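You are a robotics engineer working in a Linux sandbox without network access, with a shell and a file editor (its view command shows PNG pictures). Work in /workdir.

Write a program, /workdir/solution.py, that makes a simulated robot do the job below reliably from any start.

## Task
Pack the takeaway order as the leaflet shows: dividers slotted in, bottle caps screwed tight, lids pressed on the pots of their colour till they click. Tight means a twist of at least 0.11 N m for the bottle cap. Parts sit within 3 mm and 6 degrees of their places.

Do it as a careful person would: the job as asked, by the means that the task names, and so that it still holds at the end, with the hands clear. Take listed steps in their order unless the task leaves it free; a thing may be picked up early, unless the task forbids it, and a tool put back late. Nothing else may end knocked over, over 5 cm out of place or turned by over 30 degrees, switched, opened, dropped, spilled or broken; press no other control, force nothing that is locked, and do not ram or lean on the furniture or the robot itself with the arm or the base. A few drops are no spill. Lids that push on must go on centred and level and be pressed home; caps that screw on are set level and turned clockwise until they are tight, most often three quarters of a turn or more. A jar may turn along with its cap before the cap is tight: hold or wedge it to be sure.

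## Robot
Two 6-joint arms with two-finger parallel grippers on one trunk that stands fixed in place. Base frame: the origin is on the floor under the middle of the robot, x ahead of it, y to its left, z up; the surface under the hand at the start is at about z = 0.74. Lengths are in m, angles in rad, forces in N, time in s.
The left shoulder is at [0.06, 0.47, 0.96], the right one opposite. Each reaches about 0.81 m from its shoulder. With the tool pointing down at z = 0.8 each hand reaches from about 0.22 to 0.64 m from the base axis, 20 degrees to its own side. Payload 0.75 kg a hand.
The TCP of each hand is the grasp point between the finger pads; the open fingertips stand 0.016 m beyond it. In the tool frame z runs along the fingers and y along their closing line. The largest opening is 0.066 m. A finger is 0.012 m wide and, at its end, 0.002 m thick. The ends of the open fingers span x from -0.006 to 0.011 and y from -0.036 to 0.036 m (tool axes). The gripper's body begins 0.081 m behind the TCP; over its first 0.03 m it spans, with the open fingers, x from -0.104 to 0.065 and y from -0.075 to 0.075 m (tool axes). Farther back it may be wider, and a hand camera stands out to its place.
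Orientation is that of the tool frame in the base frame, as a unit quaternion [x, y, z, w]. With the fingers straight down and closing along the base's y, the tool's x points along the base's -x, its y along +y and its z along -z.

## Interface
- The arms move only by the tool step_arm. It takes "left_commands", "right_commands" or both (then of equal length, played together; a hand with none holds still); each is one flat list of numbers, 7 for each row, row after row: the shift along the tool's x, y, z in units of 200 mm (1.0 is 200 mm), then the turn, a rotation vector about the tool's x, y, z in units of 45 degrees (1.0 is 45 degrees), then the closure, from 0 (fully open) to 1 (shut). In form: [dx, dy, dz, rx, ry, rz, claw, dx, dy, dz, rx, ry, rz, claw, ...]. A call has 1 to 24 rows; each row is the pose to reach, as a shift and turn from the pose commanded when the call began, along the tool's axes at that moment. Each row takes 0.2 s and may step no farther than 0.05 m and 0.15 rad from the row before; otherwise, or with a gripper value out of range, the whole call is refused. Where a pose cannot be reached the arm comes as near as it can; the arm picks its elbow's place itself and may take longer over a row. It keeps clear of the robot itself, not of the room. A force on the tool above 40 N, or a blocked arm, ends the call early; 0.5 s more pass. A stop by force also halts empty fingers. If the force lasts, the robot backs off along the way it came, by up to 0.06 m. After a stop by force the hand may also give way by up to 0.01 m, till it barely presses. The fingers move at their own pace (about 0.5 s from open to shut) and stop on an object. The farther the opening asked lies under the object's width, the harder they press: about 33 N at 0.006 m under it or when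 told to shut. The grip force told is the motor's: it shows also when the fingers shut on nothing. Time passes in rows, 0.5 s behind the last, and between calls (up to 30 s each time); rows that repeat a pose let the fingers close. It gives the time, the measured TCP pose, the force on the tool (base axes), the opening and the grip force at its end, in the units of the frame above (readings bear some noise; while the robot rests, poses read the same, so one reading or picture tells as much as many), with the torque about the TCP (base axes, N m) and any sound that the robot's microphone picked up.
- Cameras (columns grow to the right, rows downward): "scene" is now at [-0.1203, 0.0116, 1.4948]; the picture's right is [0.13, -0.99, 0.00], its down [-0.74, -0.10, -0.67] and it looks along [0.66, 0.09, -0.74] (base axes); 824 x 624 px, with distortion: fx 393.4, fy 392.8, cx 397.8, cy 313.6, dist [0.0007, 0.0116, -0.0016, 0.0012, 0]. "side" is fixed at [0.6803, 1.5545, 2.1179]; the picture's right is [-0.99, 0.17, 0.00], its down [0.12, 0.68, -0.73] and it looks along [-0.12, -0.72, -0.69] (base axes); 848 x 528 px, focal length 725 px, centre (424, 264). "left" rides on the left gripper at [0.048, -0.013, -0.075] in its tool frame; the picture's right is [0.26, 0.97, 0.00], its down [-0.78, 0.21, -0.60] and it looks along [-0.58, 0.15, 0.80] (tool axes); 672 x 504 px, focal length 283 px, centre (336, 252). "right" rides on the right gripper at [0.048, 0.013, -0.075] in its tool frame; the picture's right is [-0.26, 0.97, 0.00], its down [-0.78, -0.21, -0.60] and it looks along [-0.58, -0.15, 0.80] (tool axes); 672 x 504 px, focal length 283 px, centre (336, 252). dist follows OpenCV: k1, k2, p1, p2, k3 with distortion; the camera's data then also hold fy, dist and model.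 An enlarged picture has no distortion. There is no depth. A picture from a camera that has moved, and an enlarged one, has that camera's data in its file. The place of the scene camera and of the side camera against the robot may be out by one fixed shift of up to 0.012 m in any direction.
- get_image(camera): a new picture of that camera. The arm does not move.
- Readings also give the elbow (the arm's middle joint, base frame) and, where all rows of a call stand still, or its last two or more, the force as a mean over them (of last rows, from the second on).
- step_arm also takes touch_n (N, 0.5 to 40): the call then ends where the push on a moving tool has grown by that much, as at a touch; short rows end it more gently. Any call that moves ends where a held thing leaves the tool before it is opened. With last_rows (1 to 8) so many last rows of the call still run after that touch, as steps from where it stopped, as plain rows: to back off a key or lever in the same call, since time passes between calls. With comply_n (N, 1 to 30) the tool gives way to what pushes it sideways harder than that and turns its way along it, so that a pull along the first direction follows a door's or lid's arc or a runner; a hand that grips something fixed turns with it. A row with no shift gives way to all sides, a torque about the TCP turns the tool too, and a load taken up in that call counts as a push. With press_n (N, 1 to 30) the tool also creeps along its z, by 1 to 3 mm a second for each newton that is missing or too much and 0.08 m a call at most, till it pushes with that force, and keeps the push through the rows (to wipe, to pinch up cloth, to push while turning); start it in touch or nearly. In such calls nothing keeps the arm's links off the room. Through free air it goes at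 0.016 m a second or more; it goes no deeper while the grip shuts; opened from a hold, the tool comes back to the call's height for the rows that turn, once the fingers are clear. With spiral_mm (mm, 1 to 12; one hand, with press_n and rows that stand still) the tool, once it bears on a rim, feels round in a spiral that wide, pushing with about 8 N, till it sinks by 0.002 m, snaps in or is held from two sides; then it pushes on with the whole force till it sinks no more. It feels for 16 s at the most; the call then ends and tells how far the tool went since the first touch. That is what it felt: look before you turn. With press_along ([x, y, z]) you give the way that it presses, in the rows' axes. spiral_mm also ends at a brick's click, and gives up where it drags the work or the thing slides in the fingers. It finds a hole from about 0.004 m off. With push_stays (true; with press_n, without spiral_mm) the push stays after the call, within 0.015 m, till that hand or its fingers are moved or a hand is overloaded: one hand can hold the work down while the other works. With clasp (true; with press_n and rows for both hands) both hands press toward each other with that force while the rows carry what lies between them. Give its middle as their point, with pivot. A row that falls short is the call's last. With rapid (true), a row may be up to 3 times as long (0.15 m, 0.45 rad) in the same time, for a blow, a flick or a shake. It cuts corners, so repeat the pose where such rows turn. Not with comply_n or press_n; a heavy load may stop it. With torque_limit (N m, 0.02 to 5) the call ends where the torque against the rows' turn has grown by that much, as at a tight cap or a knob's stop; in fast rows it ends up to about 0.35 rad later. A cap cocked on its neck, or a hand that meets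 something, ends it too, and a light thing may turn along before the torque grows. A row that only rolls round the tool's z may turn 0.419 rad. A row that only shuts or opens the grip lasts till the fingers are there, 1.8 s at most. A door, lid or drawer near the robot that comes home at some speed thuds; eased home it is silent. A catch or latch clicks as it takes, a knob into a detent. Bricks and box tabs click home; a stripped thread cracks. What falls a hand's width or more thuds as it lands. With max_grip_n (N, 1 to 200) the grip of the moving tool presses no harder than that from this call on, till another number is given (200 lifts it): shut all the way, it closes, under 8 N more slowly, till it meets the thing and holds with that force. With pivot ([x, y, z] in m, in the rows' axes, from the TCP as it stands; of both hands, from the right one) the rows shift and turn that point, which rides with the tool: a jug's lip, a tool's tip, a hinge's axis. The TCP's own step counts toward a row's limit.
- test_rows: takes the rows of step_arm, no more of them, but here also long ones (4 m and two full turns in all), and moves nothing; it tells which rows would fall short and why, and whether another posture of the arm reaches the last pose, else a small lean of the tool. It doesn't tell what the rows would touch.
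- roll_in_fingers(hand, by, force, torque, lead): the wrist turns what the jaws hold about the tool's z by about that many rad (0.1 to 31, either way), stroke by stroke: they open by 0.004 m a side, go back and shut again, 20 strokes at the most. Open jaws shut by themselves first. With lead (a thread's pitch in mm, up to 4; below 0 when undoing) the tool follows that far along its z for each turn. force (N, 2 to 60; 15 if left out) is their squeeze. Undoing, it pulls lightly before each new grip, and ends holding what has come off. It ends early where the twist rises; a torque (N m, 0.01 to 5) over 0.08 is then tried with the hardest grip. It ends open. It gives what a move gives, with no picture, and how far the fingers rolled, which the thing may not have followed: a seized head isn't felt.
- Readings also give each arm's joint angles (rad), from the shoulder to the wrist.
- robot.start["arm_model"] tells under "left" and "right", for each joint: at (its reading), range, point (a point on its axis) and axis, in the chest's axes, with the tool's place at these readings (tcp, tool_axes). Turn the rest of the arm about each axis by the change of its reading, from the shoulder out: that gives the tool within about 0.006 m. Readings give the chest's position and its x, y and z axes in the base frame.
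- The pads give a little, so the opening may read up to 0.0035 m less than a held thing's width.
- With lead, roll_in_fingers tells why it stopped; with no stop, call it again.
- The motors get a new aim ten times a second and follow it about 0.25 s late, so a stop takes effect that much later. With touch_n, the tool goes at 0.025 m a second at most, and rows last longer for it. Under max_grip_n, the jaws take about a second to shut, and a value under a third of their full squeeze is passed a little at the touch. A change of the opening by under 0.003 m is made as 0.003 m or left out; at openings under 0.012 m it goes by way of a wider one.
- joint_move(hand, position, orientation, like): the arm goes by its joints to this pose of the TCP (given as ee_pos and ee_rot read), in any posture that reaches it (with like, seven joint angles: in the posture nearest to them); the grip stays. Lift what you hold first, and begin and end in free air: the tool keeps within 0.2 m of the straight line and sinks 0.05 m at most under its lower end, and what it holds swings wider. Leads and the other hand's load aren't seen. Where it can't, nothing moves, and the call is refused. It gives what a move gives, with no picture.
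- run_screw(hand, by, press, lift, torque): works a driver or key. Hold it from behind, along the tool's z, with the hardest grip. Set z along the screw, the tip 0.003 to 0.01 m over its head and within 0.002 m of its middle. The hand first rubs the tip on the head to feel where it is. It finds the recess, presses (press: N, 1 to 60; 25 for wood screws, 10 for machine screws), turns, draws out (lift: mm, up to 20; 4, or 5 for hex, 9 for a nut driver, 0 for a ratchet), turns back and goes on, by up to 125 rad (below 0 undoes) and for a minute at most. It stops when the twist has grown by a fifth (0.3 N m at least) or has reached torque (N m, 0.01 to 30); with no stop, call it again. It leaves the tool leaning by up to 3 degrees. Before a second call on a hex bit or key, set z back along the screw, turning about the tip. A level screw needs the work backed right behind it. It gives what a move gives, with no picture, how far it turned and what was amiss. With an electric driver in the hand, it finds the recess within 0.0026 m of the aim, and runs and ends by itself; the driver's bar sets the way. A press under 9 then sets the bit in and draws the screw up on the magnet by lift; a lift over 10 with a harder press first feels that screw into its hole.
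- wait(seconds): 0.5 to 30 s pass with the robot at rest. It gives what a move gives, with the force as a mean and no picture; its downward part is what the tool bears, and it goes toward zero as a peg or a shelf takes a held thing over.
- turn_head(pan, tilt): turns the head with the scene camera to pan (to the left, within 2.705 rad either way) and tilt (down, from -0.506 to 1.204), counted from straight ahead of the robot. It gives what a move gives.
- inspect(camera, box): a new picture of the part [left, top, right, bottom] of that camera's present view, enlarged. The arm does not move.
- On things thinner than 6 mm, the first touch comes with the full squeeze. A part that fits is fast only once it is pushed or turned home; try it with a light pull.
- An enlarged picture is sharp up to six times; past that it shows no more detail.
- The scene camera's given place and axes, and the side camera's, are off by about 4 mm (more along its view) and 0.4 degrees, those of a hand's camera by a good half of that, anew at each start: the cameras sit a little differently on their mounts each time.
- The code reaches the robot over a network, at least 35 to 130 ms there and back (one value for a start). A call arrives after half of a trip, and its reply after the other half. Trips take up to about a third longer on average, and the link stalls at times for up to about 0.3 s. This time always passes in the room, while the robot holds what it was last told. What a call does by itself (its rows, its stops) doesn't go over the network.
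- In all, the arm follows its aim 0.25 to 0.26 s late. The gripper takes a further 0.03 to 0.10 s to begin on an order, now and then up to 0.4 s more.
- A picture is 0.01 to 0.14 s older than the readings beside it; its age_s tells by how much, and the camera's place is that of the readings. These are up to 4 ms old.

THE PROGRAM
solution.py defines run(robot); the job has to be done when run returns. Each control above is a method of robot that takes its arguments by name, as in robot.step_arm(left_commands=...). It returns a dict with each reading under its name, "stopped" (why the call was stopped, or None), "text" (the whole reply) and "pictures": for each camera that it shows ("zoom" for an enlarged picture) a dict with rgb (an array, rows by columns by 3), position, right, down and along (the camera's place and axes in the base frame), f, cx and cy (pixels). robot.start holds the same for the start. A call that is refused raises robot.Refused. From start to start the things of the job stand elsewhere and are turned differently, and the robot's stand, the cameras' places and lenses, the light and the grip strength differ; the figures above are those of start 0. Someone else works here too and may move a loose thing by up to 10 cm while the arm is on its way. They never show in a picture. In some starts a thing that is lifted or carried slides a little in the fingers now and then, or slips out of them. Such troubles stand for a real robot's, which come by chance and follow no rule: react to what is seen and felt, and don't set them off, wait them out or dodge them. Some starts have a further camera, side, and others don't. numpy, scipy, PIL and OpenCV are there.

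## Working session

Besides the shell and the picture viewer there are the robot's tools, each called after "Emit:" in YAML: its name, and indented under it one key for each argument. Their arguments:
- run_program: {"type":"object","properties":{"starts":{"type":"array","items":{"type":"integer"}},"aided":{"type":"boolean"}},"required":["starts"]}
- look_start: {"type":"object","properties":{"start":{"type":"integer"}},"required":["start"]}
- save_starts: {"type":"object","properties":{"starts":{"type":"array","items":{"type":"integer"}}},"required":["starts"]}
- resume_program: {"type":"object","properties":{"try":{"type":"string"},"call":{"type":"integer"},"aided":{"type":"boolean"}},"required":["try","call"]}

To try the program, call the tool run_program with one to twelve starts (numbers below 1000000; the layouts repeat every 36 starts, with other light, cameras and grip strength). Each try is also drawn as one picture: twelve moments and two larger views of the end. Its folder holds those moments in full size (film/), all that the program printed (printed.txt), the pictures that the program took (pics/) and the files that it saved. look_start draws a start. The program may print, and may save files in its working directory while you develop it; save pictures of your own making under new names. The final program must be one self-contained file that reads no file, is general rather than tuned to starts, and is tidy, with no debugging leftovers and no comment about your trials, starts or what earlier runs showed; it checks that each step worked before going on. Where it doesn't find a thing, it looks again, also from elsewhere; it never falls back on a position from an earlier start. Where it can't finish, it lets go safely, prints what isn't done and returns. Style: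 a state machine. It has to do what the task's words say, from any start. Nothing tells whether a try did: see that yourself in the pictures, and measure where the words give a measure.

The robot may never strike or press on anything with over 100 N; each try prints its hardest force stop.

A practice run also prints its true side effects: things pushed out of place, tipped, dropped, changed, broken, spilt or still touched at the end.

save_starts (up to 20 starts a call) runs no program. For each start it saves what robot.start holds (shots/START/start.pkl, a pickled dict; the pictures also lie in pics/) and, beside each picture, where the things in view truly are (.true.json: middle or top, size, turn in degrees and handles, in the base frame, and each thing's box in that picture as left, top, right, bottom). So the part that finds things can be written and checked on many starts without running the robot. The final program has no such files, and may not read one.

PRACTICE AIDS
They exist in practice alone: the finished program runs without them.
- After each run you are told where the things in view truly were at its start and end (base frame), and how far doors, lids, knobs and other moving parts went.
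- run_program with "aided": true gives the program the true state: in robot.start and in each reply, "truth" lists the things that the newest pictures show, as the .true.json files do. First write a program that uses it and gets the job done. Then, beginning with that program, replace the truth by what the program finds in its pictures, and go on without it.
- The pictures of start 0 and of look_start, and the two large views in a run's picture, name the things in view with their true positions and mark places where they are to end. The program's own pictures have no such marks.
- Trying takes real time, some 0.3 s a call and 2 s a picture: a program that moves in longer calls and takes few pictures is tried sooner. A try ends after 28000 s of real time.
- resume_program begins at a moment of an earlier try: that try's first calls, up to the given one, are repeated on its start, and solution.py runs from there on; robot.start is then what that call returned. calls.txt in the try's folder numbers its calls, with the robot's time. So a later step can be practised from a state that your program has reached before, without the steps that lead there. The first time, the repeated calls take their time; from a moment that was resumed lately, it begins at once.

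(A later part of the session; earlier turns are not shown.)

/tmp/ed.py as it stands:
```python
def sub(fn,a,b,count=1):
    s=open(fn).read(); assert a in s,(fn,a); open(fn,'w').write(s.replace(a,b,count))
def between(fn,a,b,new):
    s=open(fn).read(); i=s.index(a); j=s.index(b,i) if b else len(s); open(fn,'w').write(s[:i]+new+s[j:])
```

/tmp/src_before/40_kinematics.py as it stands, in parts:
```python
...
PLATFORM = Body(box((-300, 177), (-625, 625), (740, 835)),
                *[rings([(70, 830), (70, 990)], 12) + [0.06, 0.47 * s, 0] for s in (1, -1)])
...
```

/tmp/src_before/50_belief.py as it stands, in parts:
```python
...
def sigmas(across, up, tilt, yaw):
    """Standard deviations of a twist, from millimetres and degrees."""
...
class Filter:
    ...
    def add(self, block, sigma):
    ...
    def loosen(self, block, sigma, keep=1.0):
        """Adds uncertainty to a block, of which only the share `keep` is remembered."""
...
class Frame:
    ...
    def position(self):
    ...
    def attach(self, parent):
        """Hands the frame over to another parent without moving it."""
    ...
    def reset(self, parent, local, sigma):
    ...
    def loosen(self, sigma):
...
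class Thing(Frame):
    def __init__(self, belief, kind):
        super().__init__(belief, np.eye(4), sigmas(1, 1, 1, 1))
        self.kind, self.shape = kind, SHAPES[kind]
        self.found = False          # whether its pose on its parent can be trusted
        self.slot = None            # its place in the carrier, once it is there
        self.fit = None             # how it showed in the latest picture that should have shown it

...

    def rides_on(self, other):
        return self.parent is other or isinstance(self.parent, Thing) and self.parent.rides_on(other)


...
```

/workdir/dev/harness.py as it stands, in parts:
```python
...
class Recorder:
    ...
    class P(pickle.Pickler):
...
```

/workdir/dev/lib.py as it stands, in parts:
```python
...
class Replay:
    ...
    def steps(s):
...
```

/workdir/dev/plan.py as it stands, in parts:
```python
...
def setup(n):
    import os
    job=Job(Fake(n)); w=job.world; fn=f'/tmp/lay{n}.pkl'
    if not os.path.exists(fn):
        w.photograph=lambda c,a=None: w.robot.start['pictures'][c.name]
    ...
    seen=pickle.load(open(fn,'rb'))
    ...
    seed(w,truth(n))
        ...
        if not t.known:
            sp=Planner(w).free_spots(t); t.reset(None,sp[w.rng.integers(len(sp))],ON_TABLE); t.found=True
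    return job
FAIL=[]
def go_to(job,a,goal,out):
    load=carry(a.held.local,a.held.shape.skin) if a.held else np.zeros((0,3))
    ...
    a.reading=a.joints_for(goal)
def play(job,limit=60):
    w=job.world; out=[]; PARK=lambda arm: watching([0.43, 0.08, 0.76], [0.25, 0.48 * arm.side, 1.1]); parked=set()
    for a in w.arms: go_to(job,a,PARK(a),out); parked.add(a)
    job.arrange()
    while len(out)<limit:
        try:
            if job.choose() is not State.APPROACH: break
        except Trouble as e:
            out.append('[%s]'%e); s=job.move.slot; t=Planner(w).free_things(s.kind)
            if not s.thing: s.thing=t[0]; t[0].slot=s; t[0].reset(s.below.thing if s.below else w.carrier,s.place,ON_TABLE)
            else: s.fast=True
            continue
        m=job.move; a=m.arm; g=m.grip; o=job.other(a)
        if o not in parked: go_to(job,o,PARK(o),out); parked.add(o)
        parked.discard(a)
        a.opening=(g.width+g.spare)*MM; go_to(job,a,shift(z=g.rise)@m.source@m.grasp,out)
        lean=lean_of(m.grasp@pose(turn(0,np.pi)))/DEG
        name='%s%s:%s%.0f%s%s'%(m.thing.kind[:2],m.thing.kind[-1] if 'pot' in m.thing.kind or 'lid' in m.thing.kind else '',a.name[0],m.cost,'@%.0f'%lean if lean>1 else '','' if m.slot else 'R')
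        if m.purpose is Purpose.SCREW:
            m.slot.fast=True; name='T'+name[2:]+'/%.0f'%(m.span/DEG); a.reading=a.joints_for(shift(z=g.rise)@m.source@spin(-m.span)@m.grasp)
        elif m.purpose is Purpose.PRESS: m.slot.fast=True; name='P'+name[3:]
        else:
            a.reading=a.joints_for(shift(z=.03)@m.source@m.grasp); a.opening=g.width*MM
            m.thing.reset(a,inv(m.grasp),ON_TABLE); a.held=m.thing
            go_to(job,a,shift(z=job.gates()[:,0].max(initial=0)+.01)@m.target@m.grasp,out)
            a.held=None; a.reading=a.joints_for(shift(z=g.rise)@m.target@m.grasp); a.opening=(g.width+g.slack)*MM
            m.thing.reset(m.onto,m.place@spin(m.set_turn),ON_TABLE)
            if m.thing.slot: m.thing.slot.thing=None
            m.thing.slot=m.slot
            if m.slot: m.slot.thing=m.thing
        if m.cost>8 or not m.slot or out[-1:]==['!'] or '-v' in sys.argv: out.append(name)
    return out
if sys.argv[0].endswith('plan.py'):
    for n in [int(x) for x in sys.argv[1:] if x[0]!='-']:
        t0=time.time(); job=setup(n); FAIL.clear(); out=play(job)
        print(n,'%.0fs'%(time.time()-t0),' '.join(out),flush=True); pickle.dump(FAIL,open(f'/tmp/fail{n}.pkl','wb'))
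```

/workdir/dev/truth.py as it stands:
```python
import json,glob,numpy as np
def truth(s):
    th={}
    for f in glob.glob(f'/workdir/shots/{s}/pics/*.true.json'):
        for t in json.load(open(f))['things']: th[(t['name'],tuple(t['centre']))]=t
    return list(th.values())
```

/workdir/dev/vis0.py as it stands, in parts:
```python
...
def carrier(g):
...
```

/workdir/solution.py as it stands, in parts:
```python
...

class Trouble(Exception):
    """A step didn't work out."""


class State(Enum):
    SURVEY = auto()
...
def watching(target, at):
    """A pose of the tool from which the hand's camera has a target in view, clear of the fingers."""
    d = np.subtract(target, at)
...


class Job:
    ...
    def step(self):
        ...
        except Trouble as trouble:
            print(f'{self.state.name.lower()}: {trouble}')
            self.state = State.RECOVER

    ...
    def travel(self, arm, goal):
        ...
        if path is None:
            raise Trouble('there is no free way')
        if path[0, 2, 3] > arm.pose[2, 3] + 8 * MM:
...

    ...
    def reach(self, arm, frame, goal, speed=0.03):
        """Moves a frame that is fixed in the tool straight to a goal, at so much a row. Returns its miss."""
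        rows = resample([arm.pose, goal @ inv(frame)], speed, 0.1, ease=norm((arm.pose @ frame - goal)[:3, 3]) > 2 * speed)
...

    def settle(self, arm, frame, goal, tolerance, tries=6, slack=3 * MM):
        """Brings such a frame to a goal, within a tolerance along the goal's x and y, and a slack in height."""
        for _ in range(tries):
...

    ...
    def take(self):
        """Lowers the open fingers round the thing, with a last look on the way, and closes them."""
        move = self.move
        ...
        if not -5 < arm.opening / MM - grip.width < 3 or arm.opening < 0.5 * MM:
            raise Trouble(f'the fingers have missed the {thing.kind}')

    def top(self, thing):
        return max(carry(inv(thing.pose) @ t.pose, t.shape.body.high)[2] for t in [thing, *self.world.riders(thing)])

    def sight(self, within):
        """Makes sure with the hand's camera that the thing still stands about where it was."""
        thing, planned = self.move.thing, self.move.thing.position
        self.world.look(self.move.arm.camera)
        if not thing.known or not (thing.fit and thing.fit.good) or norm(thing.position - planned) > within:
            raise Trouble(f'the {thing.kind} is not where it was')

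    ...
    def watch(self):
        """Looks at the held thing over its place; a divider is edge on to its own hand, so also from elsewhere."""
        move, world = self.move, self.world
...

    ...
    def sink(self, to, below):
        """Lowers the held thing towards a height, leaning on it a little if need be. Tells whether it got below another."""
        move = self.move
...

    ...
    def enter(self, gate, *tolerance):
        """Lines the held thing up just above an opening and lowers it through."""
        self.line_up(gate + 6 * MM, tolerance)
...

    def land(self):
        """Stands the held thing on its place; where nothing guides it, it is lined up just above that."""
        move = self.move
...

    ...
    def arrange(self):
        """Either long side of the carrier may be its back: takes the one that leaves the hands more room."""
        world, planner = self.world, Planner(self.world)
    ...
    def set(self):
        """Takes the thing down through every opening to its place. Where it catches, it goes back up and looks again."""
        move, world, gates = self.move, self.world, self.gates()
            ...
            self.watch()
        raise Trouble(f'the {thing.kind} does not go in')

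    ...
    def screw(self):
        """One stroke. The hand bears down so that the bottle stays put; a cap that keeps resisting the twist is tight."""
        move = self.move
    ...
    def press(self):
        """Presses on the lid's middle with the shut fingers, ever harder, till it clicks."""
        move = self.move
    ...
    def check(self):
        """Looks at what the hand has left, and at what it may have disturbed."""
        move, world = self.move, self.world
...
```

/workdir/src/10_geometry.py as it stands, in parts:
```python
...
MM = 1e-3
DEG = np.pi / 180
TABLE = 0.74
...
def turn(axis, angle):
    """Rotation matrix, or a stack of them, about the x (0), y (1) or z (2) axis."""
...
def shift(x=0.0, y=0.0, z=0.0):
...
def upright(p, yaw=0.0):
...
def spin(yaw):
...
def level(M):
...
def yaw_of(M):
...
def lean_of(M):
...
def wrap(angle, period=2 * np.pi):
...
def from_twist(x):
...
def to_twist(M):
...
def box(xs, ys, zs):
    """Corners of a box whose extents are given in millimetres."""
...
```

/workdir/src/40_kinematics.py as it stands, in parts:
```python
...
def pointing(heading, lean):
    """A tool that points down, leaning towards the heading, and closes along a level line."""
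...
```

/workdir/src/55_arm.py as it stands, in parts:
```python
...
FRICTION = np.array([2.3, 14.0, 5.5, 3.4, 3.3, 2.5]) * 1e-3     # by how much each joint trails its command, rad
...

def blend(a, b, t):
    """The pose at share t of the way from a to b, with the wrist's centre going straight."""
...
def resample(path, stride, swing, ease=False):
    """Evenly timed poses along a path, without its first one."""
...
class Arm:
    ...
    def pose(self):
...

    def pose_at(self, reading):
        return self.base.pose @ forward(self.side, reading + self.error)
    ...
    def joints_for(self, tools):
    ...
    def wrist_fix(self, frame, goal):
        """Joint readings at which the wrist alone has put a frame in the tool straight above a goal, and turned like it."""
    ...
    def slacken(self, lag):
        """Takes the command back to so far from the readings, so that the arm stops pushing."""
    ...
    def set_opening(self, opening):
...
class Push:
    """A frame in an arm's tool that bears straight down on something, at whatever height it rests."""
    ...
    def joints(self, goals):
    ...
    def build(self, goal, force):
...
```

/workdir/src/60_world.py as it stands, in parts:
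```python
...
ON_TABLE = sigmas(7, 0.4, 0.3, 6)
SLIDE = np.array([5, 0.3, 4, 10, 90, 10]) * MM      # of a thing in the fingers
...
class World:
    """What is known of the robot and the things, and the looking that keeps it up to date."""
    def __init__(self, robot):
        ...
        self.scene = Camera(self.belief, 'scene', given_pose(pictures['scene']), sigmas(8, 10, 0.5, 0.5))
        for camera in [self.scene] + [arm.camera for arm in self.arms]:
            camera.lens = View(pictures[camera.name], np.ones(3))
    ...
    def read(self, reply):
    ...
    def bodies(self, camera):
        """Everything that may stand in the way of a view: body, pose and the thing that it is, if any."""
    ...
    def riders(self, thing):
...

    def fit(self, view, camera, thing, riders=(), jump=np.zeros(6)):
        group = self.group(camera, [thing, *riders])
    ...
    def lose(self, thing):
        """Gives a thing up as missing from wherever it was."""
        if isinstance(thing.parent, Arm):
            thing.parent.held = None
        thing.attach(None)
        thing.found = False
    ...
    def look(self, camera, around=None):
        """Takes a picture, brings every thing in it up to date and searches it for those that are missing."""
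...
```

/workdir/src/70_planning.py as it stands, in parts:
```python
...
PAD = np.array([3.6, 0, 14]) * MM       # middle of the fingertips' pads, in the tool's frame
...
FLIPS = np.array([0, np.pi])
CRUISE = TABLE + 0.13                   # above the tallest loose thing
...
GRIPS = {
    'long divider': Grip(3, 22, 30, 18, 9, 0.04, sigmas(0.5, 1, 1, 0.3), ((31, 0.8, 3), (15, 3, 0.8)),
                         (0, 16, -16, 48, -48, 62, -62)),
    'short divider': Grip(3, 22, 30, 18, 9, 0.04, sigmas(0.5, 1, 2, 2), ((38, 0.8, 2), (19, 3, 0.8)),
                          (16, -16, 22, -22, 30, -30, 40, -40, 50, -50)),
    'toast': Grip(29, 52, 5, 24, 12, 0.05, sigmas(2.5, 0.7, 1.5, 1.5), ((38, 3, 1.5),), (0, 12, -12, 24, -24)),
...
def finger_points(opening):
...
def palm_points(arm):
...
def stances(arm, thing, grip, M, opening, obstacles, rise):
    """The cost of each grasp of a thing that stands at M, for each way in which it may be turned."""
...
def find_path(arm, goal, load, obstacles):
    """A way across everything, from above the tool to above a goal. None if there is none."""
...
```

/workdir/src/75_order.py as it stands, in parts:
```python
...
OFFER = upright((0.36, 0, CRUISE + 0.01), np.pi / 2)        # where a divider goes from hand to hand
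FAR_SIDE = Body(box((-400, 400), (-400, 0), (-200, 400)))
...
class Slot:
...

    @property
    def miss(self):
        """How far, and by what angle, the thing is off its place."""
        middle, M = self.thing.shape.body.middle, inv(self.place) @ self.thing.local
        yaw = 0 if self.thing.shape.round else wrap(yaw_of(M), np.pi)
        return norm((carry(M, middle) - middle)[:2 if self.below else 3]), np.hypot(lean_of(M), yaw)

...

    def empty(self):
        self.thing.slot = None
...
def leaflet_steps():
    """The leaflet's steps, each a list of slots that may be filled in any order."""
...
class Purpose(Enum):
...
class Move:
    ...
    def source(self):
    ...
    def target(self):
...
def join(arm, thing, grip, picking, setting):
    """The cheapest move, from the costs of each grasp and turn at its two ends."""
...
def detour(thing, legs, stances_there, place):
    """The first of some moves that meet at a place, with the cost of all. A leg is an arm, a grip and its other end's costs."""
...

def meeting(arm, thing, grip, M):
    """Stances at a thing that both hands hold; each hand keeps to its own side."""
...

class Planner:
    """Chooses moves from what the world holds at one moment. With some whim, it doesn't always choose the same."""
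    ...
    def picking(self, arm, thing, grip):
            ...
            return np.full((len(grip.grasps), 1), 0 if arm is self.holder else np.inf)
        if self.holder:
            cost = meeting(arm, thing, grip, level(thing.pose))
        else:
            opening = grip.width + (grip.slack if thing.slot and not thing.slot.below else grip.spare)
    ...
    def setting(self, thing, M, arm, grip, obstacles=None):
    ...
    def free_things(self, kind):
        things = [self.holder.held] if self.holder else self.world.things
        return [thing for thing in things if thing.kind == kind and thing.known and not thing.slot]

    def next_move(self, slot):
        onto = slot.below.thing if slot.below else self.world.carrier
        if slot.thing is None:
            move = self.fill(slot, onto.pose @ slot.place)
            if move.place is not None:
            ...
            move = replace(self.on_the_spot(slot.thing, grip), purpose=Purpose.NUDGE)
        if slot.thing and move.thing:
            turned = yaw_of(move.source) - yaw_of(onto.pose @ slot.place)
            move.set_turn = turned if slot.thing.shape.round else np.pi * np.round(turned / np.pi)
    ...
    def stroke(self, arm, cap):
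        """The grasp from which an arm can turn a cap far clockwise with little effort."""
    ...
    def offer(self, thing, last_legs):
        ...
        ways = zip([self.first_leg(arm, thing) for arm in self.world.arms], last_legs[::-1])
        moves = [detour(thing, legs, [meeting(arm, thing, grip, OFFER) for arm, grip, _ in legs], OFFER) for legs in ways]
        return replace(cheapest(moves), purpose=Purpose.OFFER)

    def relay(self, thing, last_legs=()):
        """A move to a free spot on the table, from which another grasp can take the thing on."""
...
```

```bash
cd /workdir; cat > src/80_job.py <<'E'


# --------------------------------------------------------------------------------------------------------- job

TABLE_VIEWS = [box((200, 800), (-600, 820), (740, 860))] + [box((200, 800), ys, (740, 800))
                                                            for ys in ((-220, 380), (-620, -100), (260, 840))]
CARRIER_VIEW = box((-140, 140), (-70, 70), (0, 90))
IN_HAND = np.array([1, 0.5, 1, 15, 25, 10]) * MM
BLOCKED = 12.0          # N
PITCH = 3 * MM
TIGHT = 0.11            # N m
MOST_TROUBLES = 40


class State(Enum):
    SURVEY = auto()
    SEARCH = auto()
    ARRANGE = auto()
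    CHOOSE = auto()
    APPROACH = auto()
    GRIP = auto()
    CARRY = auto()
    SET = auto()
    SCREW = auto()
    PRESS = auto()
    RELEASE = auto()
    CHECK = auto()
    RECOVER = auto()
    REVIEW = auto()
    GIVE_UP = auto()
    REPORT = auto()
    DONE = auto()


def watching(target, at):
    """A pose of the tool from which the hand's camera has a target in view, clear of the fingers."""
    d = np.subtract(target, at)
    return pose(pointing(np.arctan2(d[1], d[0]), np.arctan2(np.hypot(*d[:2]), -d[2]) - 22 * DEG), at)


class Job:
    """The state machine. Each state is the method of its name, which returns the next state."""

    def __init__(self, robot):
        self.world = World(robot)
        self.steps = leaflet_steps()
        self.slots = list(itertools.chain(*self.steps))
        self.state = State.SURVEY
        self.move = None
        self.parked = set()
        self.arranged = self.reviewed = False
        self.troubles = self.streak = 0     # in all, and since the last move that went well

    def run(self):
        while self.state is not State.DONE:
            self.step()

    def step(self):
        try:
            self.state = getattr(self, self.state.name.lower())()
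        except (Trouble, self.world.robot.Refused, np.linalg.LinAlgError) as trouble:
            print(f'{self.state.name.lower()}: {trouble}')
            self.troubles, self.streak = self.troubles + 1, self.streak + 1
            self.state = (State.REPORT if self.state is State.GIVE_UP else
                          State.GIVE_UP if self.troubles > MOST_TROUBLES else State.RECOVER)

    # ---- motion

    def follow(self, arm, joints):
        self.parked.discard(arm)
        reply = arm.follow(joints)
        if reply['stopped']:
            raise Trouble(reply['stopped'])
        if arm.held and not arm.grips:
            raise Trouble(f'the {arm.held.kind} has left the fingers')

    def go(self, arm, path):
        self.follow(arm, arm.joints_for(np.array(resample([arm.pose, *path], 0.036, 0.12, ease=True))))

    def travel(self, arm, goal):
        """Takes the tool, over everything, to above a goal."""
        load = carry(arm.held.local, arm.held.shape.skin) if arm.held else np.zeros((0, 3))
        path = find_path(arm, goal, load, self.world.obstacles() + self.other(arm).bodies())
        if path is None:
            raise Trouble('there is no free way')
        if path[0, 2, 3] > arm.pose[2, 3] + 8 * MM:
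            self.go(arm, path[:1])
        self.go(arm, path[1:])

    def park(self, arm):
        """Takes a hand out of the way, to its own side. What it holds stays upright."""
        if arm in self.parked:
            return
        if arm.held:
            x, y, _ = arm.held.position - arm.base.position
            aside = upright([0.42, 0.47 * arm.side, CRUISE + 0.02], yaw_of(arm.held.pose) - np.arctan2(y, x))
            self.travel(arm, aside @ inv(arm.held.local))
        else:
            self.travel(arm, watching([0.43, 0.08, 0.76], [0.25, 0.48 * arm.side, 1.1]))
        self.parked.add(arm)

    def other(self, arm):
        return self.world.arms[arm is self.world.arms[0]]

    def reach(self, arm, frame, goal, speed=0.03):
        """Moves a frame that is fixed in the tool straight to a goal, at so much a row."""
        far = norm((arm.pose @ frame - goal)[:3, 3]) > 2 * speed
        self.follow(arm, arm.joints_for(np.array(resample([arm.pose, goal @ inv(frame)], speed, 0.1, ease=far))))

    def settle(self, arm, frame, goal, tolerance, slack):
        """Brings such a frame to a goal, within a tolerance along the goal's x and y, and a slack in height."""
        for _ in range(6):
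            miss = carry(inv(goal), (arm.pose @ frame)[:3, 3])
            fix = arm.wrist_fix(frame, goal)
            near = abs(miss[2]) < slack and np.abs(fix - arm.reading).max() < 0.03
            if near and np.all(np.abs(miss[:2]) < tolerance) and lean_of(inv(goal) @ arm.pose @ frame) < 1.2 * DEG:
                return
            if near and lean_of(inv(goal) @ arm.pose_at(fix) @ frame) < 1 * DEG:
                self.follow(arm, [fix])
            else:
                self.reach(arm, frame, goal, 0.012)

    # ---- looking

    def look_over(self, views):
        """Takes some pictures, each given by camera and region. Returns the things that showed in any of them."""
        seen = set()
        for camera, region in views:
            self.world.look(camera, region)
            seen |= {thing for thing in self.world.things if thing.fit and thing.fit.good}
        return seen

    def carrier_views(self, arms):
        region = carry(self.world.carrier.pose, CARRIER_VIEW)
        return [(self.world.scene, region)] + [(arm.camera, region) for arm in arms if not arm.held]

    def sight(self, within):
        """Makes sure with the hand's camera that the thing still stands about where it was."""
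        thing, planned = self.move.thing, self.move.thing.position
        seen = self.look_over([(self.move.arm.camera, None)])
        if not thing.known or thing not in seen or norm(thing.position - planned) > within:
            raise Trouble(f'the {thing.kind} is not where it was')

    def watch(self, closely=True):
        """Looks at the held thing over its place; a divider is edge on to its own hand, so also from elsewhere."""
        move, world, planned = self.move, self.world, self.move.target
        views = self.carrier_views([self.other(move.arm)]) if closely and 'divider' in move.thing.kind else []
        seen = self.look_over(views + [(move.arm.camera, None)])
        if move.onto and (not move.onto.known or norm((move.target - planned)[:3, 3]) > 15 * MM):
            raise Trouble(f'the {move.onto.kind} is not where it was')
        if closely and move.thing not in seen:
            raise Trouble(f'the {move.thing.kind} does not show in the fingers')
        if closely and move.onto and not seen & {world.carrier, *world.riders(world.carrier)}:
            raise Trouble(f'the {move.onto.kind} does not show')

    # ---- handling

    def take(self):
        """Lowers the open fingers round the thing, with a last look on the way, and closes them."""
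        move = self.move
        arm, thing, grip, frame = move.arm, move.thing, move.grip, inv(move.grasp)
        room = np.array([4, np.clip((arm.opening / MM - grip.width) / 2 - 2.5, 1, 3)]) * MM
        above = shift(z=max(self.world.top(thing) - grip.height * MM, 0) + 7 * MM)
        self.reach(arm, frame, above @ move.source, 0.012)
        self.sight(4 * MM)
        self.settle(arm, frame, above @ move.source, room, 4 * MM)
        self.settle(arm, frame, move.source, np.array([2, 1.2]) * MM, 2 * MM)
        arm.grip(0, max_grip_n=grip.force)
        if not max(grip.width - 5, 0.5) < arm.opening / MM < grip.width + (25 if move.purpose is Purpose.TIP else 3):
            raise Trouble(f'the fingers have missed the {thing.kind}')

    def let_go(self, arm, grip):
        arm.lag = np.clip(arm.lag, -FRICTION, FRICTION)
        arm.grip(max(grip.width * MM, arm.opening) + grip.slack * MM)
        arm.held = None
        self.go(arm, [shift(z=grip.rise) @ arm.pose])

    def gates(self):
        return np.array(self.move.grip.gates if self.move.slot else ()).reshape(-1, 3) * MM

    def height(self):
        return (self.move.thing.pose - self.move.target)[2, 3]

    def sink(self, to, below):
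        """Lowers the held thing towards a height, leaning on it a little if need be. Tells whether it got below another."""
        move = self.move
        for extra in (0, 2 * MM, 4 * MM):
            self.reach(move.arm, move.thing.local, shift(z=to - extra) @ move.target, 0.006)
            if self.height() < below or move.arm.force[2] > BLOCKED:
                break
        return self.height() < below

    def line_up(self, height, tolerance, slack):
        move = self.move
        self.settle(move.arm, move.thing.local, shift(z=height) @ move.target, tolerance, slack)

    def enter(self, gate, *tolerance):
        """Lines the held thing up just above an opening and lowers it through."""
        self.line_up(gate + 6 * MM, tolerance, 3 * MM)
        return self.sink(gate - 6 * MM, gate - 3 * MM)

    def land(self):
        """Stands the held thing on its place; where nothing guides it, it is lined up just above that."""
        move = self.move
        if move.slot and (move.slot.below or 'long' in move.thing.kind):
            return 'lid' in move.thing.kind or self.sink(-1 * MM, 2 * MM)
        tolerance = (1 if move.slot else 4) * MM
        for _ in range(3):
            self.line_up(3.5 * MM, tolerance, 2 * MM)
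            if not self.sink(-1 * MM, 1.5 * MM):
                return False
            if norm((move.thing.pose - move.target)[:2, 3]) < 1.5 * tolerance:
                break
        return True

    def seat(self):
        """Takes the move's thing to be at its goal."""
        move, thing = self.move, self.move.thing
        if move.slot:
            thing.reset(move.onto, move.place @ spin(move.set_turn), move.grip.play)
            move.slot.thing, thing.slot = thing, move.slot
        else:
            thing.attach(None)
            thing.loosen(sigmas(1, 1.5, 1.5, 1))

    def clicked(self):
        return 'lid' in self.move.thing.kind and any(word in self.world.sounds for word in ('snap', 'click'))

    def mourn(self, thing):
        """A thing that has slipped out is expected in the place below the hand, if there is one, or else on the table."""
        move, spot = self.move, thing.position
        thing.parent.held = None
        if move.slot and move.thing is thing and norm((move.target[:3, 3] - spot)[:2]) < 0.02:
            self.seat()
        elif thing.origin[0] is self.world.rack and norm((carry(self.world.rack.pose, thing.origin[1][:3, 3]) - spot)[:2]) < 0.02:
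            thing.reset(*thing.origin, move.grip.play)
        else:
            self.world.lose(thing)

    # ---- states

    def survey(self):
        """Looks over the table with the hands out of the way. A thing in trouble that doesn't show is given up as lost."""
        world, thing = self.world, self.move and self.move.thing
        for arm in sorted(world.arms, key=lambda arm: arm.held is not None):
            self.park(arm)
        seen = self.look_over([(world.scene, region) for region in TABLE_VIEWS] + [(arm.camera, None) for arm in world.arms])
        if thing and thing.known and thing not in seen:
            region = carry(thing.pose, thing.shape.body.corners * 2)
            if thing not in self.look_over([(camera, region) for camera in world.cameras]) and not thing.carried_by:
                world.lose(thing)
        return State.SEARCH if world.missing() else State.ARRANGE

    def search(self):
        """Looks for what is missing with the hands' cameras, from several places above the table."""
        world = self.world
        for arm in world.arms:
            for x, y, ahead in ((0.3, 0.6, 0.12), (0.36, 0.42, 0.25), (0.28, 0.28, 0.08), (0.33, 0.14, 0.22)):
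                if world.missing() and not arm.held:
                    self.travel(arm, watching([x + ahead, (1.4 * y - 0.2) * arm.side, TABLE], [x, y * arm.side, 1.03]))
                    self.look_over([(arm.camera, None), (world.scene, TABLE_VIEWS[2 + (arm.side > 0)])])
            self.park(arm)
        if not world.carrier.known:
            raise Trouble('the carrier is nowhere to be seen')
        return State.ARRANGE

    def arrange(self):
        """Either long side of the carrier may be its back: takes the one that leaves the hands more room."""
        if self.arranged:
            return State.CHOOSE
        world, planner = self.world, Planner(self.world)
        costs = []
        for flip in FLIPS:
            obstacles, cost = [(PLATFORM, np.eye(4)), (world.carrier.shape.body, world.carrier.pose)], 0.0
            for slot in self.slots:
                M = world.carrier.pose @ spin(flip) @ (slot.below.place if slot.below else np.eye(4)) @ slot.place
                thing, grip = next(t for t in world.things if t.kind == slot.kind), GRIPS[slot.kind]
                cost += min(100, *[(grip.awkward + planner.setting(thing, M, arm, grip, obstacles).min(1)).min()
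                                   for arm in world.arms]) * (3 if slot.kind == 'cap' else 1)
                obstacles.append((thing.shape.body, M))
            costs.append(cost)
        for slot in self.slots:
            if not slot.below:
                slot.place = spin(FLIPS[np.argmin(costs)]) @ slot.place
        self.arranged = True
        return State.CHOOSE

    def due(self, held):
        """The slots to work on: those for what is in a hand, else what is begun, else those of the leaflet's present step."""
        if held:
            return [slot for slot in self.slots if slot.due and slot.kind == held.kind and slot.thing in (None, held)]
        for step in [[slot for slot in self.slots if slot.below and slot.thing]] + self.steps:
            slots = [slot for slot in step if slot.due]
            if slots:
                return [slot for slot in slots if slot.thing][:1] or slots
        return []

    def choose(self):
        """Of the slots that are due, the one that is hardest to fill comes first."""
        planner = Planner(self.world, min(2.0 * self.streak, 6))
        held = planner.holder and planner.holder.held
        moves = {slot: planner.next_move(slot) for slot in self.due(held)}
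        if not moves and not held:
            return State.REPORT if self.reviewed else State.REVIEW
        slot = max(moves, key=lambda slot: (np.isfinite(moves[slot].cost), moves[slot].cost), default=None)
        self.move = moves[slot] if slot else planner.relay(held)
        self.world.sounds, self.reviewed = '', False
        if slot:
            slot.tries += 1 if np.isfinite(self.move.cost) else 4
        if np.isinf(self.move.cost):
            self.move = None
            raise Trouble(f'no hand can get at the {(slot or held).kind}')
        return State.CARRY if self.move.arm.held else State.APPROACH

    def approach(self):
        move = self.move
        arm, grip = move.arm, move.grip
        if not self.other(arm).held:
            self.park(self.other(arm))
        arm.set_opening((grip.width + (grip.slack if move.purpose is Purpose.NUDGE else grip.spare)) * MM)
        self.travel(arm, shift(z=grip.rise) @ move.source @ move.grasp)
        for _ in range(3):
            self.sight(15 * MM)
            hover = shift(z=grip.rise) @ move.source
            if norm((arm.pose @ inv(move.grasp) - hover)[:3, 3]) < 8 * MM:
                break
            self.reach(arm, inv(move.grasp), hover, 0.015)
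        return {Purpose.SCREW: State.SCREW, Purpose.PRESS: State.PRESS}.get(move.purpose, State.GRIP)

    def grip(self):
        move, world = self.move, self.world
        arm, thing, giver = move.arm, move.thing, move.thing.carried_by
        self.take()
        off = to_twist(move.grasp @ inv(arm.pose) @ move.source)
        for rider in world.riders(thing):
            rider.local = spin(-move.pick_turn) @ rider.local
        thing.origin = thing.parent, thing.local
        thing.reset(arm, inv(move.grasp) @ from_twist(off * [1, 0, 1, 0, 1, 0]), IN_HAND)
        arm.held = thing
        if move.purpose is Purpose.NUDGE:
            move.slot.nudges += 1
            world.look(arm.camera)
            return State.SET
        if giver:
            self.let_go(giver, move.grip)
            self.park(giver)
        else:
            self.go(arm, [shift(z=0.03) @ arm.pose])
        if move.purpose is Purpose.TIP:
            self.align(move)
            return State.CHOOSE
        world.look(arm.camera)
        return State.CARRY

    def align(self, move):
        """A toast that is gripped aslant tips towards the hand: finds out how far."""
        arm, thing = move.arm, move.thing
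        tilt = np.arctan2(move.grasp[2, 1], abs(move.grasp[1, 1])) * np.sign(move.grasp[1, 1])
        pads = shift(z=move.grip.height * MM)
        thing.reset(arm, thing.local @ pads @ pose(turn(0, 0.8 * tilt)) @ inv(pads), sigmas(4, 4, 5, 2))
        thing.loosen(np.array([0, 0.02, 0, 0.3, 0, 0]) * abs(tilt))
        self.look_over([(arm.camera, None), (self.world.scene, carry(thing.pose, 2 * thing.shape.body.corners)), (arm.camera, None)])

    def carry(self):
        move = self.move
        arm, thing = move.arm, move.thing
        hover = shift(z=self.gates()[:, 0].max(initial=0) + 10 * MM)
        self.park(self.other(arm))
        self.travel(arm, hover @ move.target @ inv(thing.local))
        if move.purpose is Purpose.OFFER:
            self.reach(arm, thing.local, move.target, 0.015)
            self.look_over([(camera, carry(thing.pose, 1.5 * thing.shape.body.corners))
                            for camera in (self.world.scene, self.other(arm).camera)])
            return State.CHOOSE
        self.watch(closely=False)
        for _ in range(3):
            self.reach(arm, thing.local, hover @ move.target, 0.015)
            self.watch()
            if norm((thing.pose - hover @ move.target)[:3, 3]) < 5 * MM:
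                break
        return State.SET

    def set(self):
        """Takes the thing down through every opening to its place. Where it catches, it goes back up and looks again."""
        move, world, gates = self.move, self.world, self.gates()
        arm, thing = move.arm, move.thing
        for _ in range(4):
            if all(self.enter(*gate) for gate in gates[gates[:, 0] < self.height()]) and self.land():
                return State.RELEASE
            passed = gates[gates[:, 0] > self.height() - 6 * MM, 0]
            self.reach(arm, thing.local, shift(z=max([self.height(), *passed[-1:]]) + 8 * MM) @ move.target)
            world.carrier.loosen(sigmas(1.5, 0, 0, 0.7))
            thing.loosen(np.array([0.7, 0.2, 1.5, 5, 50, 5]) * MM)
            self.watch()
        raise Trouble(f'the {thing.kind} does not go in')

    def screw(self):
        """One stroke. The hand bears down so that the bottle stays put; a cap that keeps resisting the twist is tight."""
        move = self.move
        arm, slot = move.arm, move.slot
        self.take()
        axis = self.world.carrier.pose @ slot.below.place
        start = upright(axis[:3, 3], yaw_of(move.source))
        push, turned = Push(arm, inv(move.grasp)), 0.0
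        while turned < move.span - 20 * DEG and not slot.fast:
            force = np.interp(slot.turned / (2 * np.pi), [0.9, 1.2, 2, 3], [12, 19, 19, 24])
            push.build(start @ spin(-turned), force)
            angles = np.arange(turned, min(turned + 61 * DEG, move.span + 0.01), 7.5 * DEG)
            reply = push.step(shift(z=-PITCH * angles / (2 * np.pi)) @ start @ spin(-angles), force, torque_limit=TIGHT)
            more = wrap(yaw_of(start) - yaw_of(arm.pose @ push.frame) - turned)
            turned, slot.turned = turned + more, slot.turned + more
            slot.stops = slot.stops + 1 if reply['stopped'] else 0
            slot.fast = slot.stops == 3
            if not reply['stopped']:
                arm.slacken(arm.lag * [1, 1, 1, 1, 1, 0])
        arm.slacken(np.zeros(6))
        return State.RELEASE

    def press(self):
        """Presses on the lid's middle with the shut fingers, ever harder, till it clicks."""
        move = self.move
        arm, frame = move.arm, inv(move.grasp)
        self.settle(arm, frame, shift(z=4 * MM) @ move.source, 1.5 * MM, 2 * MM)
        self.reach(arm, frame, shift(z=-2 * MM) @ move.source, 0.006)
        push, spot = Push(arm, frame), arm.pose @ frame
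        for force in range(6, 31, 3):
            if self.clicked() or push.step(np.array([spot, spot]), force)['stopped']:
                break
        arm.slacken(np.zeros(6))
        return State.RELEASE

    def release(self):
        move = self.move
        if move.arm.held:
            self.seat()
        self.let_go(move.arm, move.grip)
        return State.CHECK

    def check(self):
        """Looks at what the hand has left, and at what it may have disturbed."""
        move, world = self.move, self.world
        if move.slot:
            world.carrier.loosen(sigmas(2, 0, 0, 1))
            for thing in world.riders(world.carrier):
                near = thing is move.thing or move.thing.rides_on(thing)
                thing.loosen(GRIPS[thing.kind].play * (0.6 if near else 0.15))
        seen = self.look_over([(move.arm.camera, None)])
        if move.slot and self.clicked():
            move.slot.fast = True
        if move.thing not in seen:
            raise Trouble(f'the {move.thing.kind} does not show where it was left')
        if move.purpose is Purpose.PRESS and not move.slot.fast:
            raise Trouble(f'the {move.thing.kind} has not clicked')
        self.streak = 0
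        return State.CHOOSE

    def recover(self):
        """Stops pushing, opens hands that carry nothing, and doubts the poses of the things that were in play."""
        move, world = self.move, self.world
        for arm in world.arms:
            if arm not in self.parked:
                arm.slacken(np.zeros(6))
            if arm.held and not arm.grips:
                self.mourn(arm.held)
            if not arm.held and arm not in self.parked:
                arm.grip(arm.opening + 9 * MM)
        if move:
            roots = {thing.root for thing in (move.thing, move.onto) if thing and not thing.carried_by}
            for thing in roots:
                thing.loosen(ON_TABLE * [1, 1, 0, 0, 0, 1])
            if move.thing not in roots:
                move.thing.loosen(2 * (SLIDE if move.thing.carried_by else GRIPS[move.thing.kind].play))
        return State.SURVEY

    def review(self):
        """With the hands clear, measures every part afresh."""
        world = self.world
        for arm in world.arms:
            self.park(arm)
        world.carrier.loosen(sigmas(2, 0, 0, 1))
        for thing in world.riders(world.carrier):
            thing.loosen(0.3 * GRIPS[thing.kind].play)
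        self.look_over(self.carrier_views(world.arms))
        self.reviewed = True
        return State.CHOOSE

    def give_up(self):
        """Lowers what a hand holds till it touches something, lets go of it and takes the hands away."""
        for arm in self.world.arms:
            if arm.held:
                down = shift(z=TABLE - 3 * MM - arm.held.position[2]) @ arm.pose
                arm.follow(arm.joints_for(np.array(resample([arm.pose, down], 0.01, 0.1))), touch_n=12)
                self.let_go(arm, GRIPS[arm.held.kind])
        for arm in self.world.arms:
            self.park(arm)
        return State.REPORT

    def report(self):
        undone = [slot.lack for slot in self.slots if not slot.done]
        print('Not done: ' + '; '.join(undone) + '.' if undone else 'The order is packed.')
        return State.DONE


def run(robot):
    Job(robot).run()
E
python3 - <<'E'
exec(open('/tmp/ed.py').read())
sub('src/55_arm.py','''def blend(a''','''class Trouble(Exception):
    """A step didn't work out."""


def blend(a''')
sub('src/55_arm.py','''    def pose_at(self''','''    @property
    def grips(self):
        """Whether the fingers still stand as far apart as the held thing is wide."""
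        return self.opening > max(0.6 * self.held.shape.size[1] - 4 * MM, 0.5 * MM)

    def pose_at(self''')
sub('src/50_belief.py','''        self.fit = None             #''','''        self.origin = None          # its parent and its pose on that before it was last picked up
        self.fit = None             #''')
sub('src/50_belief.py','''    def rides_on(''','''    @property
    def root(self):
        return self.parent.root if isinstance(self.parent, Thing) else self

    def rides_on(''')
f='src/60_world.py'
sub(f,'''        for camera in [self.scene] + [arm.camera for arm in self.arms]:''','''        self.cameras = [self.scene] + [arm.camera for arm in self.arms]
        for camera in self.cameras:''')
sub(f,'''        if isinstance(thing.parent, Arm):
            thing.parent.held = None
''','''        if thing.slot:
            thing.slot.empty()
''')
sub(f,'''    def fit(self, view''','''    def top(self, thing):
        """The height of a thing with what rides on it."""
        return max(carry(inv(thing.pose) @ t.pose, t.shape.body.high)[2] for t in [thing, *self.riders(thing)])

    def missing(self):
        return [thing for thing in self.things if not thing.known]

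    def fit(self, view''')
f='src/75_order.py'
sub(f,'''    def empty(self):''','''    @property
    def lack(self):
        fault = 'is not in' if self.thing is None else 'is not fast' if self.below else 'is off its place'
        return f'a {self.kind} {fault}'

    def empty(self):''')
sub(f,"        if slot.thing is None:\n            move = self.fill","        if slot.thing is None or self.holder:\n            move = self.fill")
sub(f,"        if slot.thing and move.thing:\n","        if slot.thing and move.thing and not self.holder:\n")
sub(f,'''        things = [self.holder.held] if self.holder else self.world.things
        return [thing for thing in things if thing.kind == kind and thing.known and not thing.slot]''','''        if self.holder:
            return [self.holder.held]
        return [thing for thing in self.world.things if thing.kind == kind and thing.known and not thing.slot]''')
# dev
f='dev/plan.py'
between(f,"def play(","if sys.argv[0]",'''def play(job,limit=60):
    w=job.world; out=[]
    job.follow=lambda arm,joints: (job.parked.discard(arm),setattr(arm,'reading',joints[-1]))
    def travel(a,goal):
        load=carry(a.held.local,a.held.shape.skin) if a.held else np.zeros((0,3))
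        p=find_path(a,goal,load,w.obstacles()+job.other(a).bodies()); job.parked.discard(a)
        if p is None: out.append('!'); FAIL.append((a.name,a.reading,goal))
        elif norm((p[-1]-goal)[:2,3])>.012 or norm((p[0]-a.pose)[:2,3])>.012: out.append('~%.0f/%.0f'%(norm((p[0]-a.pose)[:2,3])/MM,norm((p[-1]-goal)[:2,3])/MM))
        a.reading=a.joints_for(goal)
    job.travel=travel
    for a in w.arms: job.park(a)
    job.arrange(); job.reviewed=True
    for _ in range(limit):
        try:
            st=job.choose()
            if st not in(State.APPROACH,State.CARRY): break
        except Trouble as e: out.append('[%s]'%e); continue
        m=job.move; a=m.arm; g=m.grip; o=job.other(a); n0=len(out)
        lean=lean_of(m.grasp@pose(turn(0,np.pi)))/DEG
        name='%s%s:%s%.0f%s%s'%(m.thing.kind[:2],m.thing.kind[-1] if 'pot' in m.thing.kind or 'lid' in m.thing.kind else '',a.name[0],m.cost,'@%.0f'%lean if lean>1 else '','' if m.slot else 'R' if m.purpose is Purpose.BRING else m.purpose.name+'%.0f'%(carry(m.grasp,PAD)[0]/MM))
        if st is State.APPROACH:
            if not o.held: job.park(o)
            a.opening=(g.width+g.spare)*MM; travel(a,shift(z=g.rise)@m.source@m.grasp)
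        if m.purpose is Purpose.SCREW:
            m.slot.fast=True; name='T'+name[2:]+'/%.0f'%(m.span/DEG); a.reading=a.joints_for(shift(z=g.rise)@m.source@spin(-m.span)@m.grasp)
        elif m.purpose is Purpose.PRESS: m.slot.fast=True; name='P'+name[3:]
        else:
            if st is State.APPROACH:
                a.reading=a.joints_for(shift(z=0 if o.held else .03)@m.source@m.grasp); a.opening=g.width*MM
                m.thing.reset(a,inv(m.grasp),ON_TABLE); a.held=m.thing
                if o.held: o.held=None; o.reading=o.joints_for(shift(z=g.rise)@o.pose); job.park(o); name+='H%.0f'%(carry(m.grasp,PAD)[0]/MM)
            if m.purpose is Purpose.TIP:
                job.look_over=lambda v:0; job.align(m)
            else:
                travel(a,shift(z=job.gates()[:,0].max(initial=0)+.01)@m.target@m.grasp); a.reading=a.joints_for(m.target@m.grasp)
                if m.purpose is not Purpose.OFFER:
                    job.seat(); a.held=None; a.reading=a.joints_for(shift(z=g.rise)@m.target@m.grasp); a.opening=(g.width+g.slack)*MM
        if m.cost>(12 if m.purpose is Purpose.PRESS else 8) or not m.slot or len(out)>n0 or 'H' in name or '-v' in sys.argv: out.append(name)
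    for a in w.arms: job.park(a)
    return out
''')
between(f,"def go_to(","def play(","")
sub(f,"t.reset(None,sp[w.rng.integers(len(sp))],ON_TABLE)","sp=sp[norm(sp[:,:2,3]-[.06,-.47],axis=1)<.7]; t.reset(None,sp[w.rng.integers(len(sp))],ON_TABLE)")
E
export OMP_NUM_THREADS=1 OPENBLAS_NUM_THREADS=1; (python3 dev/plan.py 0 1 2 3 4 5 6 7 8 > /tmp/pa.txt 2>&1 &  python3 dev/plan.py 9 10 11 12 13 14 15 16 17 > /tmp/pb.txt 2>&1; wait); cat /tmp/pa.txt /tmp/pb.txt | cut -c1-400
```

```text
0 13s sh:l9@50
1 24s sh:r16@29OFFER30 sh:l6@22H40 sh:r14@29OFFER30 sh:l4@36H16 ret:r11@36R grt:r8@15R grd:r20@50R red:r9R
2 16s to:l8R
3 11s to:l7R grt:r8@29 grd:r9R
4 14s lo:l9@36 yet:r9@22R ret:r9@8R grt:r8R
5 16s lo:l8@43 grt:r8R ret:r8@8R
6 17s to:l6R [no hand can get at the green lid] [no hand can get at the green lid] [no hand can get at the green lid] [no hand can get at the green lid]
7 16s sh:r11@36 to:l6R to:l5@22TIP-16
8 26s to:l10@22 to:l20@43TIP-16 yet:r11@43R grt:r9@22R ret:r8R red:r10@22R grd:r10R yed:r12@43R
9 15s yet:r9@29R ret:r8@8R
10 35s ret:r10@22R grt:r8@15R grd:r12@43R red:r8R yed:r8@15R
11 16s to:l6R
12 14s [no hand can get at the short divider] [no hand can get at the short divider] [no hand can get at the short divider] [no hand can get at the short divider] grd:l10@15R P:r12@29
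13 12s sh:r14@29OFFER30 sh:l4@36H16 ret:r9@50 grt:r8R
14 24s ret:r10@29R grt:r9@15R yet:r9@8R yed:r8@8R
15 14s to:l12R ~0/13 bo:l2@22 ~0/14 bo:l1@15 grd:l9@8R
16 17s ret:r8R grt:r8@8R grd:r9R red:r8R
17 20s sh:r14@29OFFER30 sh:l4@36H16 sh:r14@29OFFER30 sh:l4@36H16 to:r11@36R grt:r10@29R grd:r9R
```

```bash
cd /workdir; python3 - <<'E'
exec(open('/tmp/ed.py').read())
f='src/75_order.py'
between(f,"def meeting(","class Planner",'''def meeting(arm, thing, grip, M, border):
    """Stances at a thing that both hands hold; each hand keeps to its own side of a border in y."""
    wall = FAR_SIDE, upright([M[0, 3], border, M[2, 3]], FLIPS[int(arm.side < 0)])
    return stances(arm, thing, grip, M, grip.width + grip.spare, [wall], grip.rise)


''')
sub(f,"""            cost = meeting(arm, thing, grip, level(thing.pose))
""","""            hand = carry(self.holder.pose, np.concatenate([finger_points(self.holder.opening), palm_points(self.holder)]))
            cost = meeting(arm, thing, grip, level(thing.pose), arm.side * ((arm.side * hand[:, 1]).max() + 4 * MM))
""")
sub(f,"""        moves = [detour(thing, legs, [meeting(arm, thing, grip, OFFER) for arm, grip, _ in legs], OFFER) for legs in ways]
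""","""        moves = [detour(thing, legs, [meeting(arm, thing, grip, OFFER, border) for arm, grip, _ in legs], OFFER)
                 for legs in ways for border in np.array([-40, -25, -10, 0, 10, 25, 40]) * MM]
""")
E
cat > /tmp/g3.py <<'E'
exec(open('/workdir/dev/plan.py').read())
job=setup(6); w=job.world; play(job)
t=[t for t in w.things if t.kind=='green lid'][0]; print(t.position, pickle.load(open('/tmp/lay6.pkl','rb')).keys()); g=GRIPS[t.kind]
for o in [None]+[o for o in w.things if o is not t]:
    obs=w.obstacles(t,o) if o else w.obstacles(t)
    c=[(g.awkward+stances(a,t,g,level(t.pose),66,obs,g.rise).min(1)).min() for a in w.arms]
    if o is None or min(c)<1e9: print(o and o.kind,o and o.position,c)
E
python3 /tmp/g3.py; python3 dev/plan.py 12 1 13
```

```text
[ 0.574 -0.005  0.74 ] dict_keys(['leaflet', 'rack', 'yellow lid', 'green lid'])
None None [np.float64(inf), np.float64(inf)]
carrier [ 0.433 -0.006  0.74 ] [np.float64(3.8261486808319916), np.float64(3.897533329056815)]
12 17s sh:r18@36OFFER50 sh:l3@29H-30 [no hand can get at the short divider] [no hand can get at the short divider] [no hand can get at the short divider] [no hand can get at the short divider] grd:l10@15R P:r12@29
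1 26s sh:r15@29OFFER40 sh:l4@22H16 sh:r14@29OFFER30 sh:l4@29H16 ret:r11@36R grt:r8@15R grd:r20@50R red:r9R
13 14s sh:r14@29OFFER30 sh:l4@29H16 ret:r9@50 grt:r8R
```

```bash
cd /workdir; cat > /tmp/g4.py <<'E'
exec(open('/workdir/dev/plan.py').read())
job=setup(12); w=job.world; print(play(job,1)); P=Planner(w); g=GRIPS['short divider']
desc=lambda k:'%d@%d'%(round(carry(g.grasps[k],PAD)[0]/MM),round(np.arcsin(g.grasps[k][0,2])/DEG))
ls=lambda c:' '.join('%s:%.0f'%(desc(k),c.min(1)[k]) for k in range(len(c)) if c.min(1)[k]<12 and carry(g.grasps[k],PAD)[0]<0)
for t in P.free_things('short divider'): print('pick r',ls(P.picking(w.arms[1],t,g)))
for s in job.steps[1]:
    for a in w.arms: print('set',a.name,ls(P.setting(t,w.carrier.pose@s.place,a,g)))
for b in (-.04,-.025):
  for a in w.arms: print('meet',b,a.name,ls(meeting(a,t,g,OFFER,b)))
E
python3 /tmp/g4.py
```

```text
[]
pick r 
pick r -16@0:0 -22@0:0 -30@0:0 -40@0:0 -50@0:0 -16@8:0 -22@8:0 -30@8:0 -40@8:0 -50@8:0 -16@-8:0 -22@-8:0 -30@-8:0 -40@-8:0 -50@-8:0 -16@15:2 -22@15:2 -30@15:2 -40@15:2 -50@15:2 -16@-15:0 -22@-15:0 -30@-15:0 -40@-15:0 -50@-15:0 -30@22:1 -40@22:1 -50@22:1 -16@-22:0 -22@-22:0 -30@-22:0 -40@-22:0 -50@-22:0 -16@29:3 -22@29:3 -30@29:3 -40@29:3 -50@29:3
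set left -16@0:6 -22@0:1 -30@0:0 -40@0:0 -50@0:1 -16@8:2 -22@8:0 -30@8:0 -40@8:0 -50@8:3 -40@-8:1 -50@-8:1 -16@15:1 -22@15:0 -30@15:0 -40@15:0 -50@15:5 -16@22:0 -22@22:0 -30@22:0 -40@22:0 -50@22:7 -16@29:0 -22@29:0 -30@29:0 -40@29:0
set right -16@0:6 -22@0:2 -30@0:1 -40@0:1 -50@0:2 -16@8:3 -22@8:1 -30@8:1 -40@8:1 -50@8:4 -16@-8:10 -22@-8:4 -30@-8:1 -40@-8:1 -50@-8:1 -16@15:1 -22@15:1 -30@15:1 -40@15:1 -50@15:5 -22@-15:7 -30@-15:1 -40@-15:1 -50@-15:1 -16@22:1 -22@22:1 -30@22:1 -40@22:1 -50@22:7 -30@-22:2 -40@-22:1 -50@-22:1 -16@29:1 -22@29:1 -30@29:1 -40@29:1 -50@29:9 -30@-29:4 -40@-29:1 -50@-29:1 -16@36:1 -22@36:1 -30@36:1 -40@36:2 -50@36:11 -30@-36:10 -40@-36:4 -50@-36:1 -16@43:1 -22@43:1 -30@43:1 -40@43:5 -16@50:1 -22@50:1 -30@50:3 -40@50:7
set left -16@0:6 -22@0:1 -30@0:0 -40@0:0 -50@0:1 -16@8:2 -22@8:0 -30@8:0 -40@8:0 -50@8:3 -50@-8:1 -16@15:1 -22@15:0 -30@15:0 -40@15:0 -50@15:5 -16@22:0 -22@22:0 -30@22:0 -40@22:0 -50@22:7 -16@29:0 -22@29:0 -30@29:0 -40@29:0
set right 
meet -0.04 left -40@22:8 -50@22:0 -30@29:0 -40@29:0 -50@29:0 -16@-29:1 -22@-29:8 -16@36:0 -22@36:0 -30@36:0 -40@36:0 -50@36:0 -16@-36:1 -22@-36:1 -30@-36:4 -16@43:0 -22@43:0 -30@43:0 -40@43:0 -50@43:0 -16@50:1 -22@50:1 -30@50:1 -40@50:1 -50@50:1 -16@57:1 -22@57:1 -30@57:1 -40@57:1 -50@57:1
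meet -0.04 right -50@50:4 -50@57:3
meet -0.025 left -40@29:4 -50@29:0 -22@36:5 -30@36:0 -40@36:0 -50@36:0 -16@-36:5 -16@43:0 -22@43:0 -30@43:0 -40@43:0 -50@43:0 -16@50:1 -22@50:1 -30@50:1 -40@50:1 -50@50:1 -16@57:1 -22@57:1 -30@57:1 -40@57:1 -50@57:1
meet -0.025 right -40@50:1 -50@50:1 -40@57:1 -50@57:1
```

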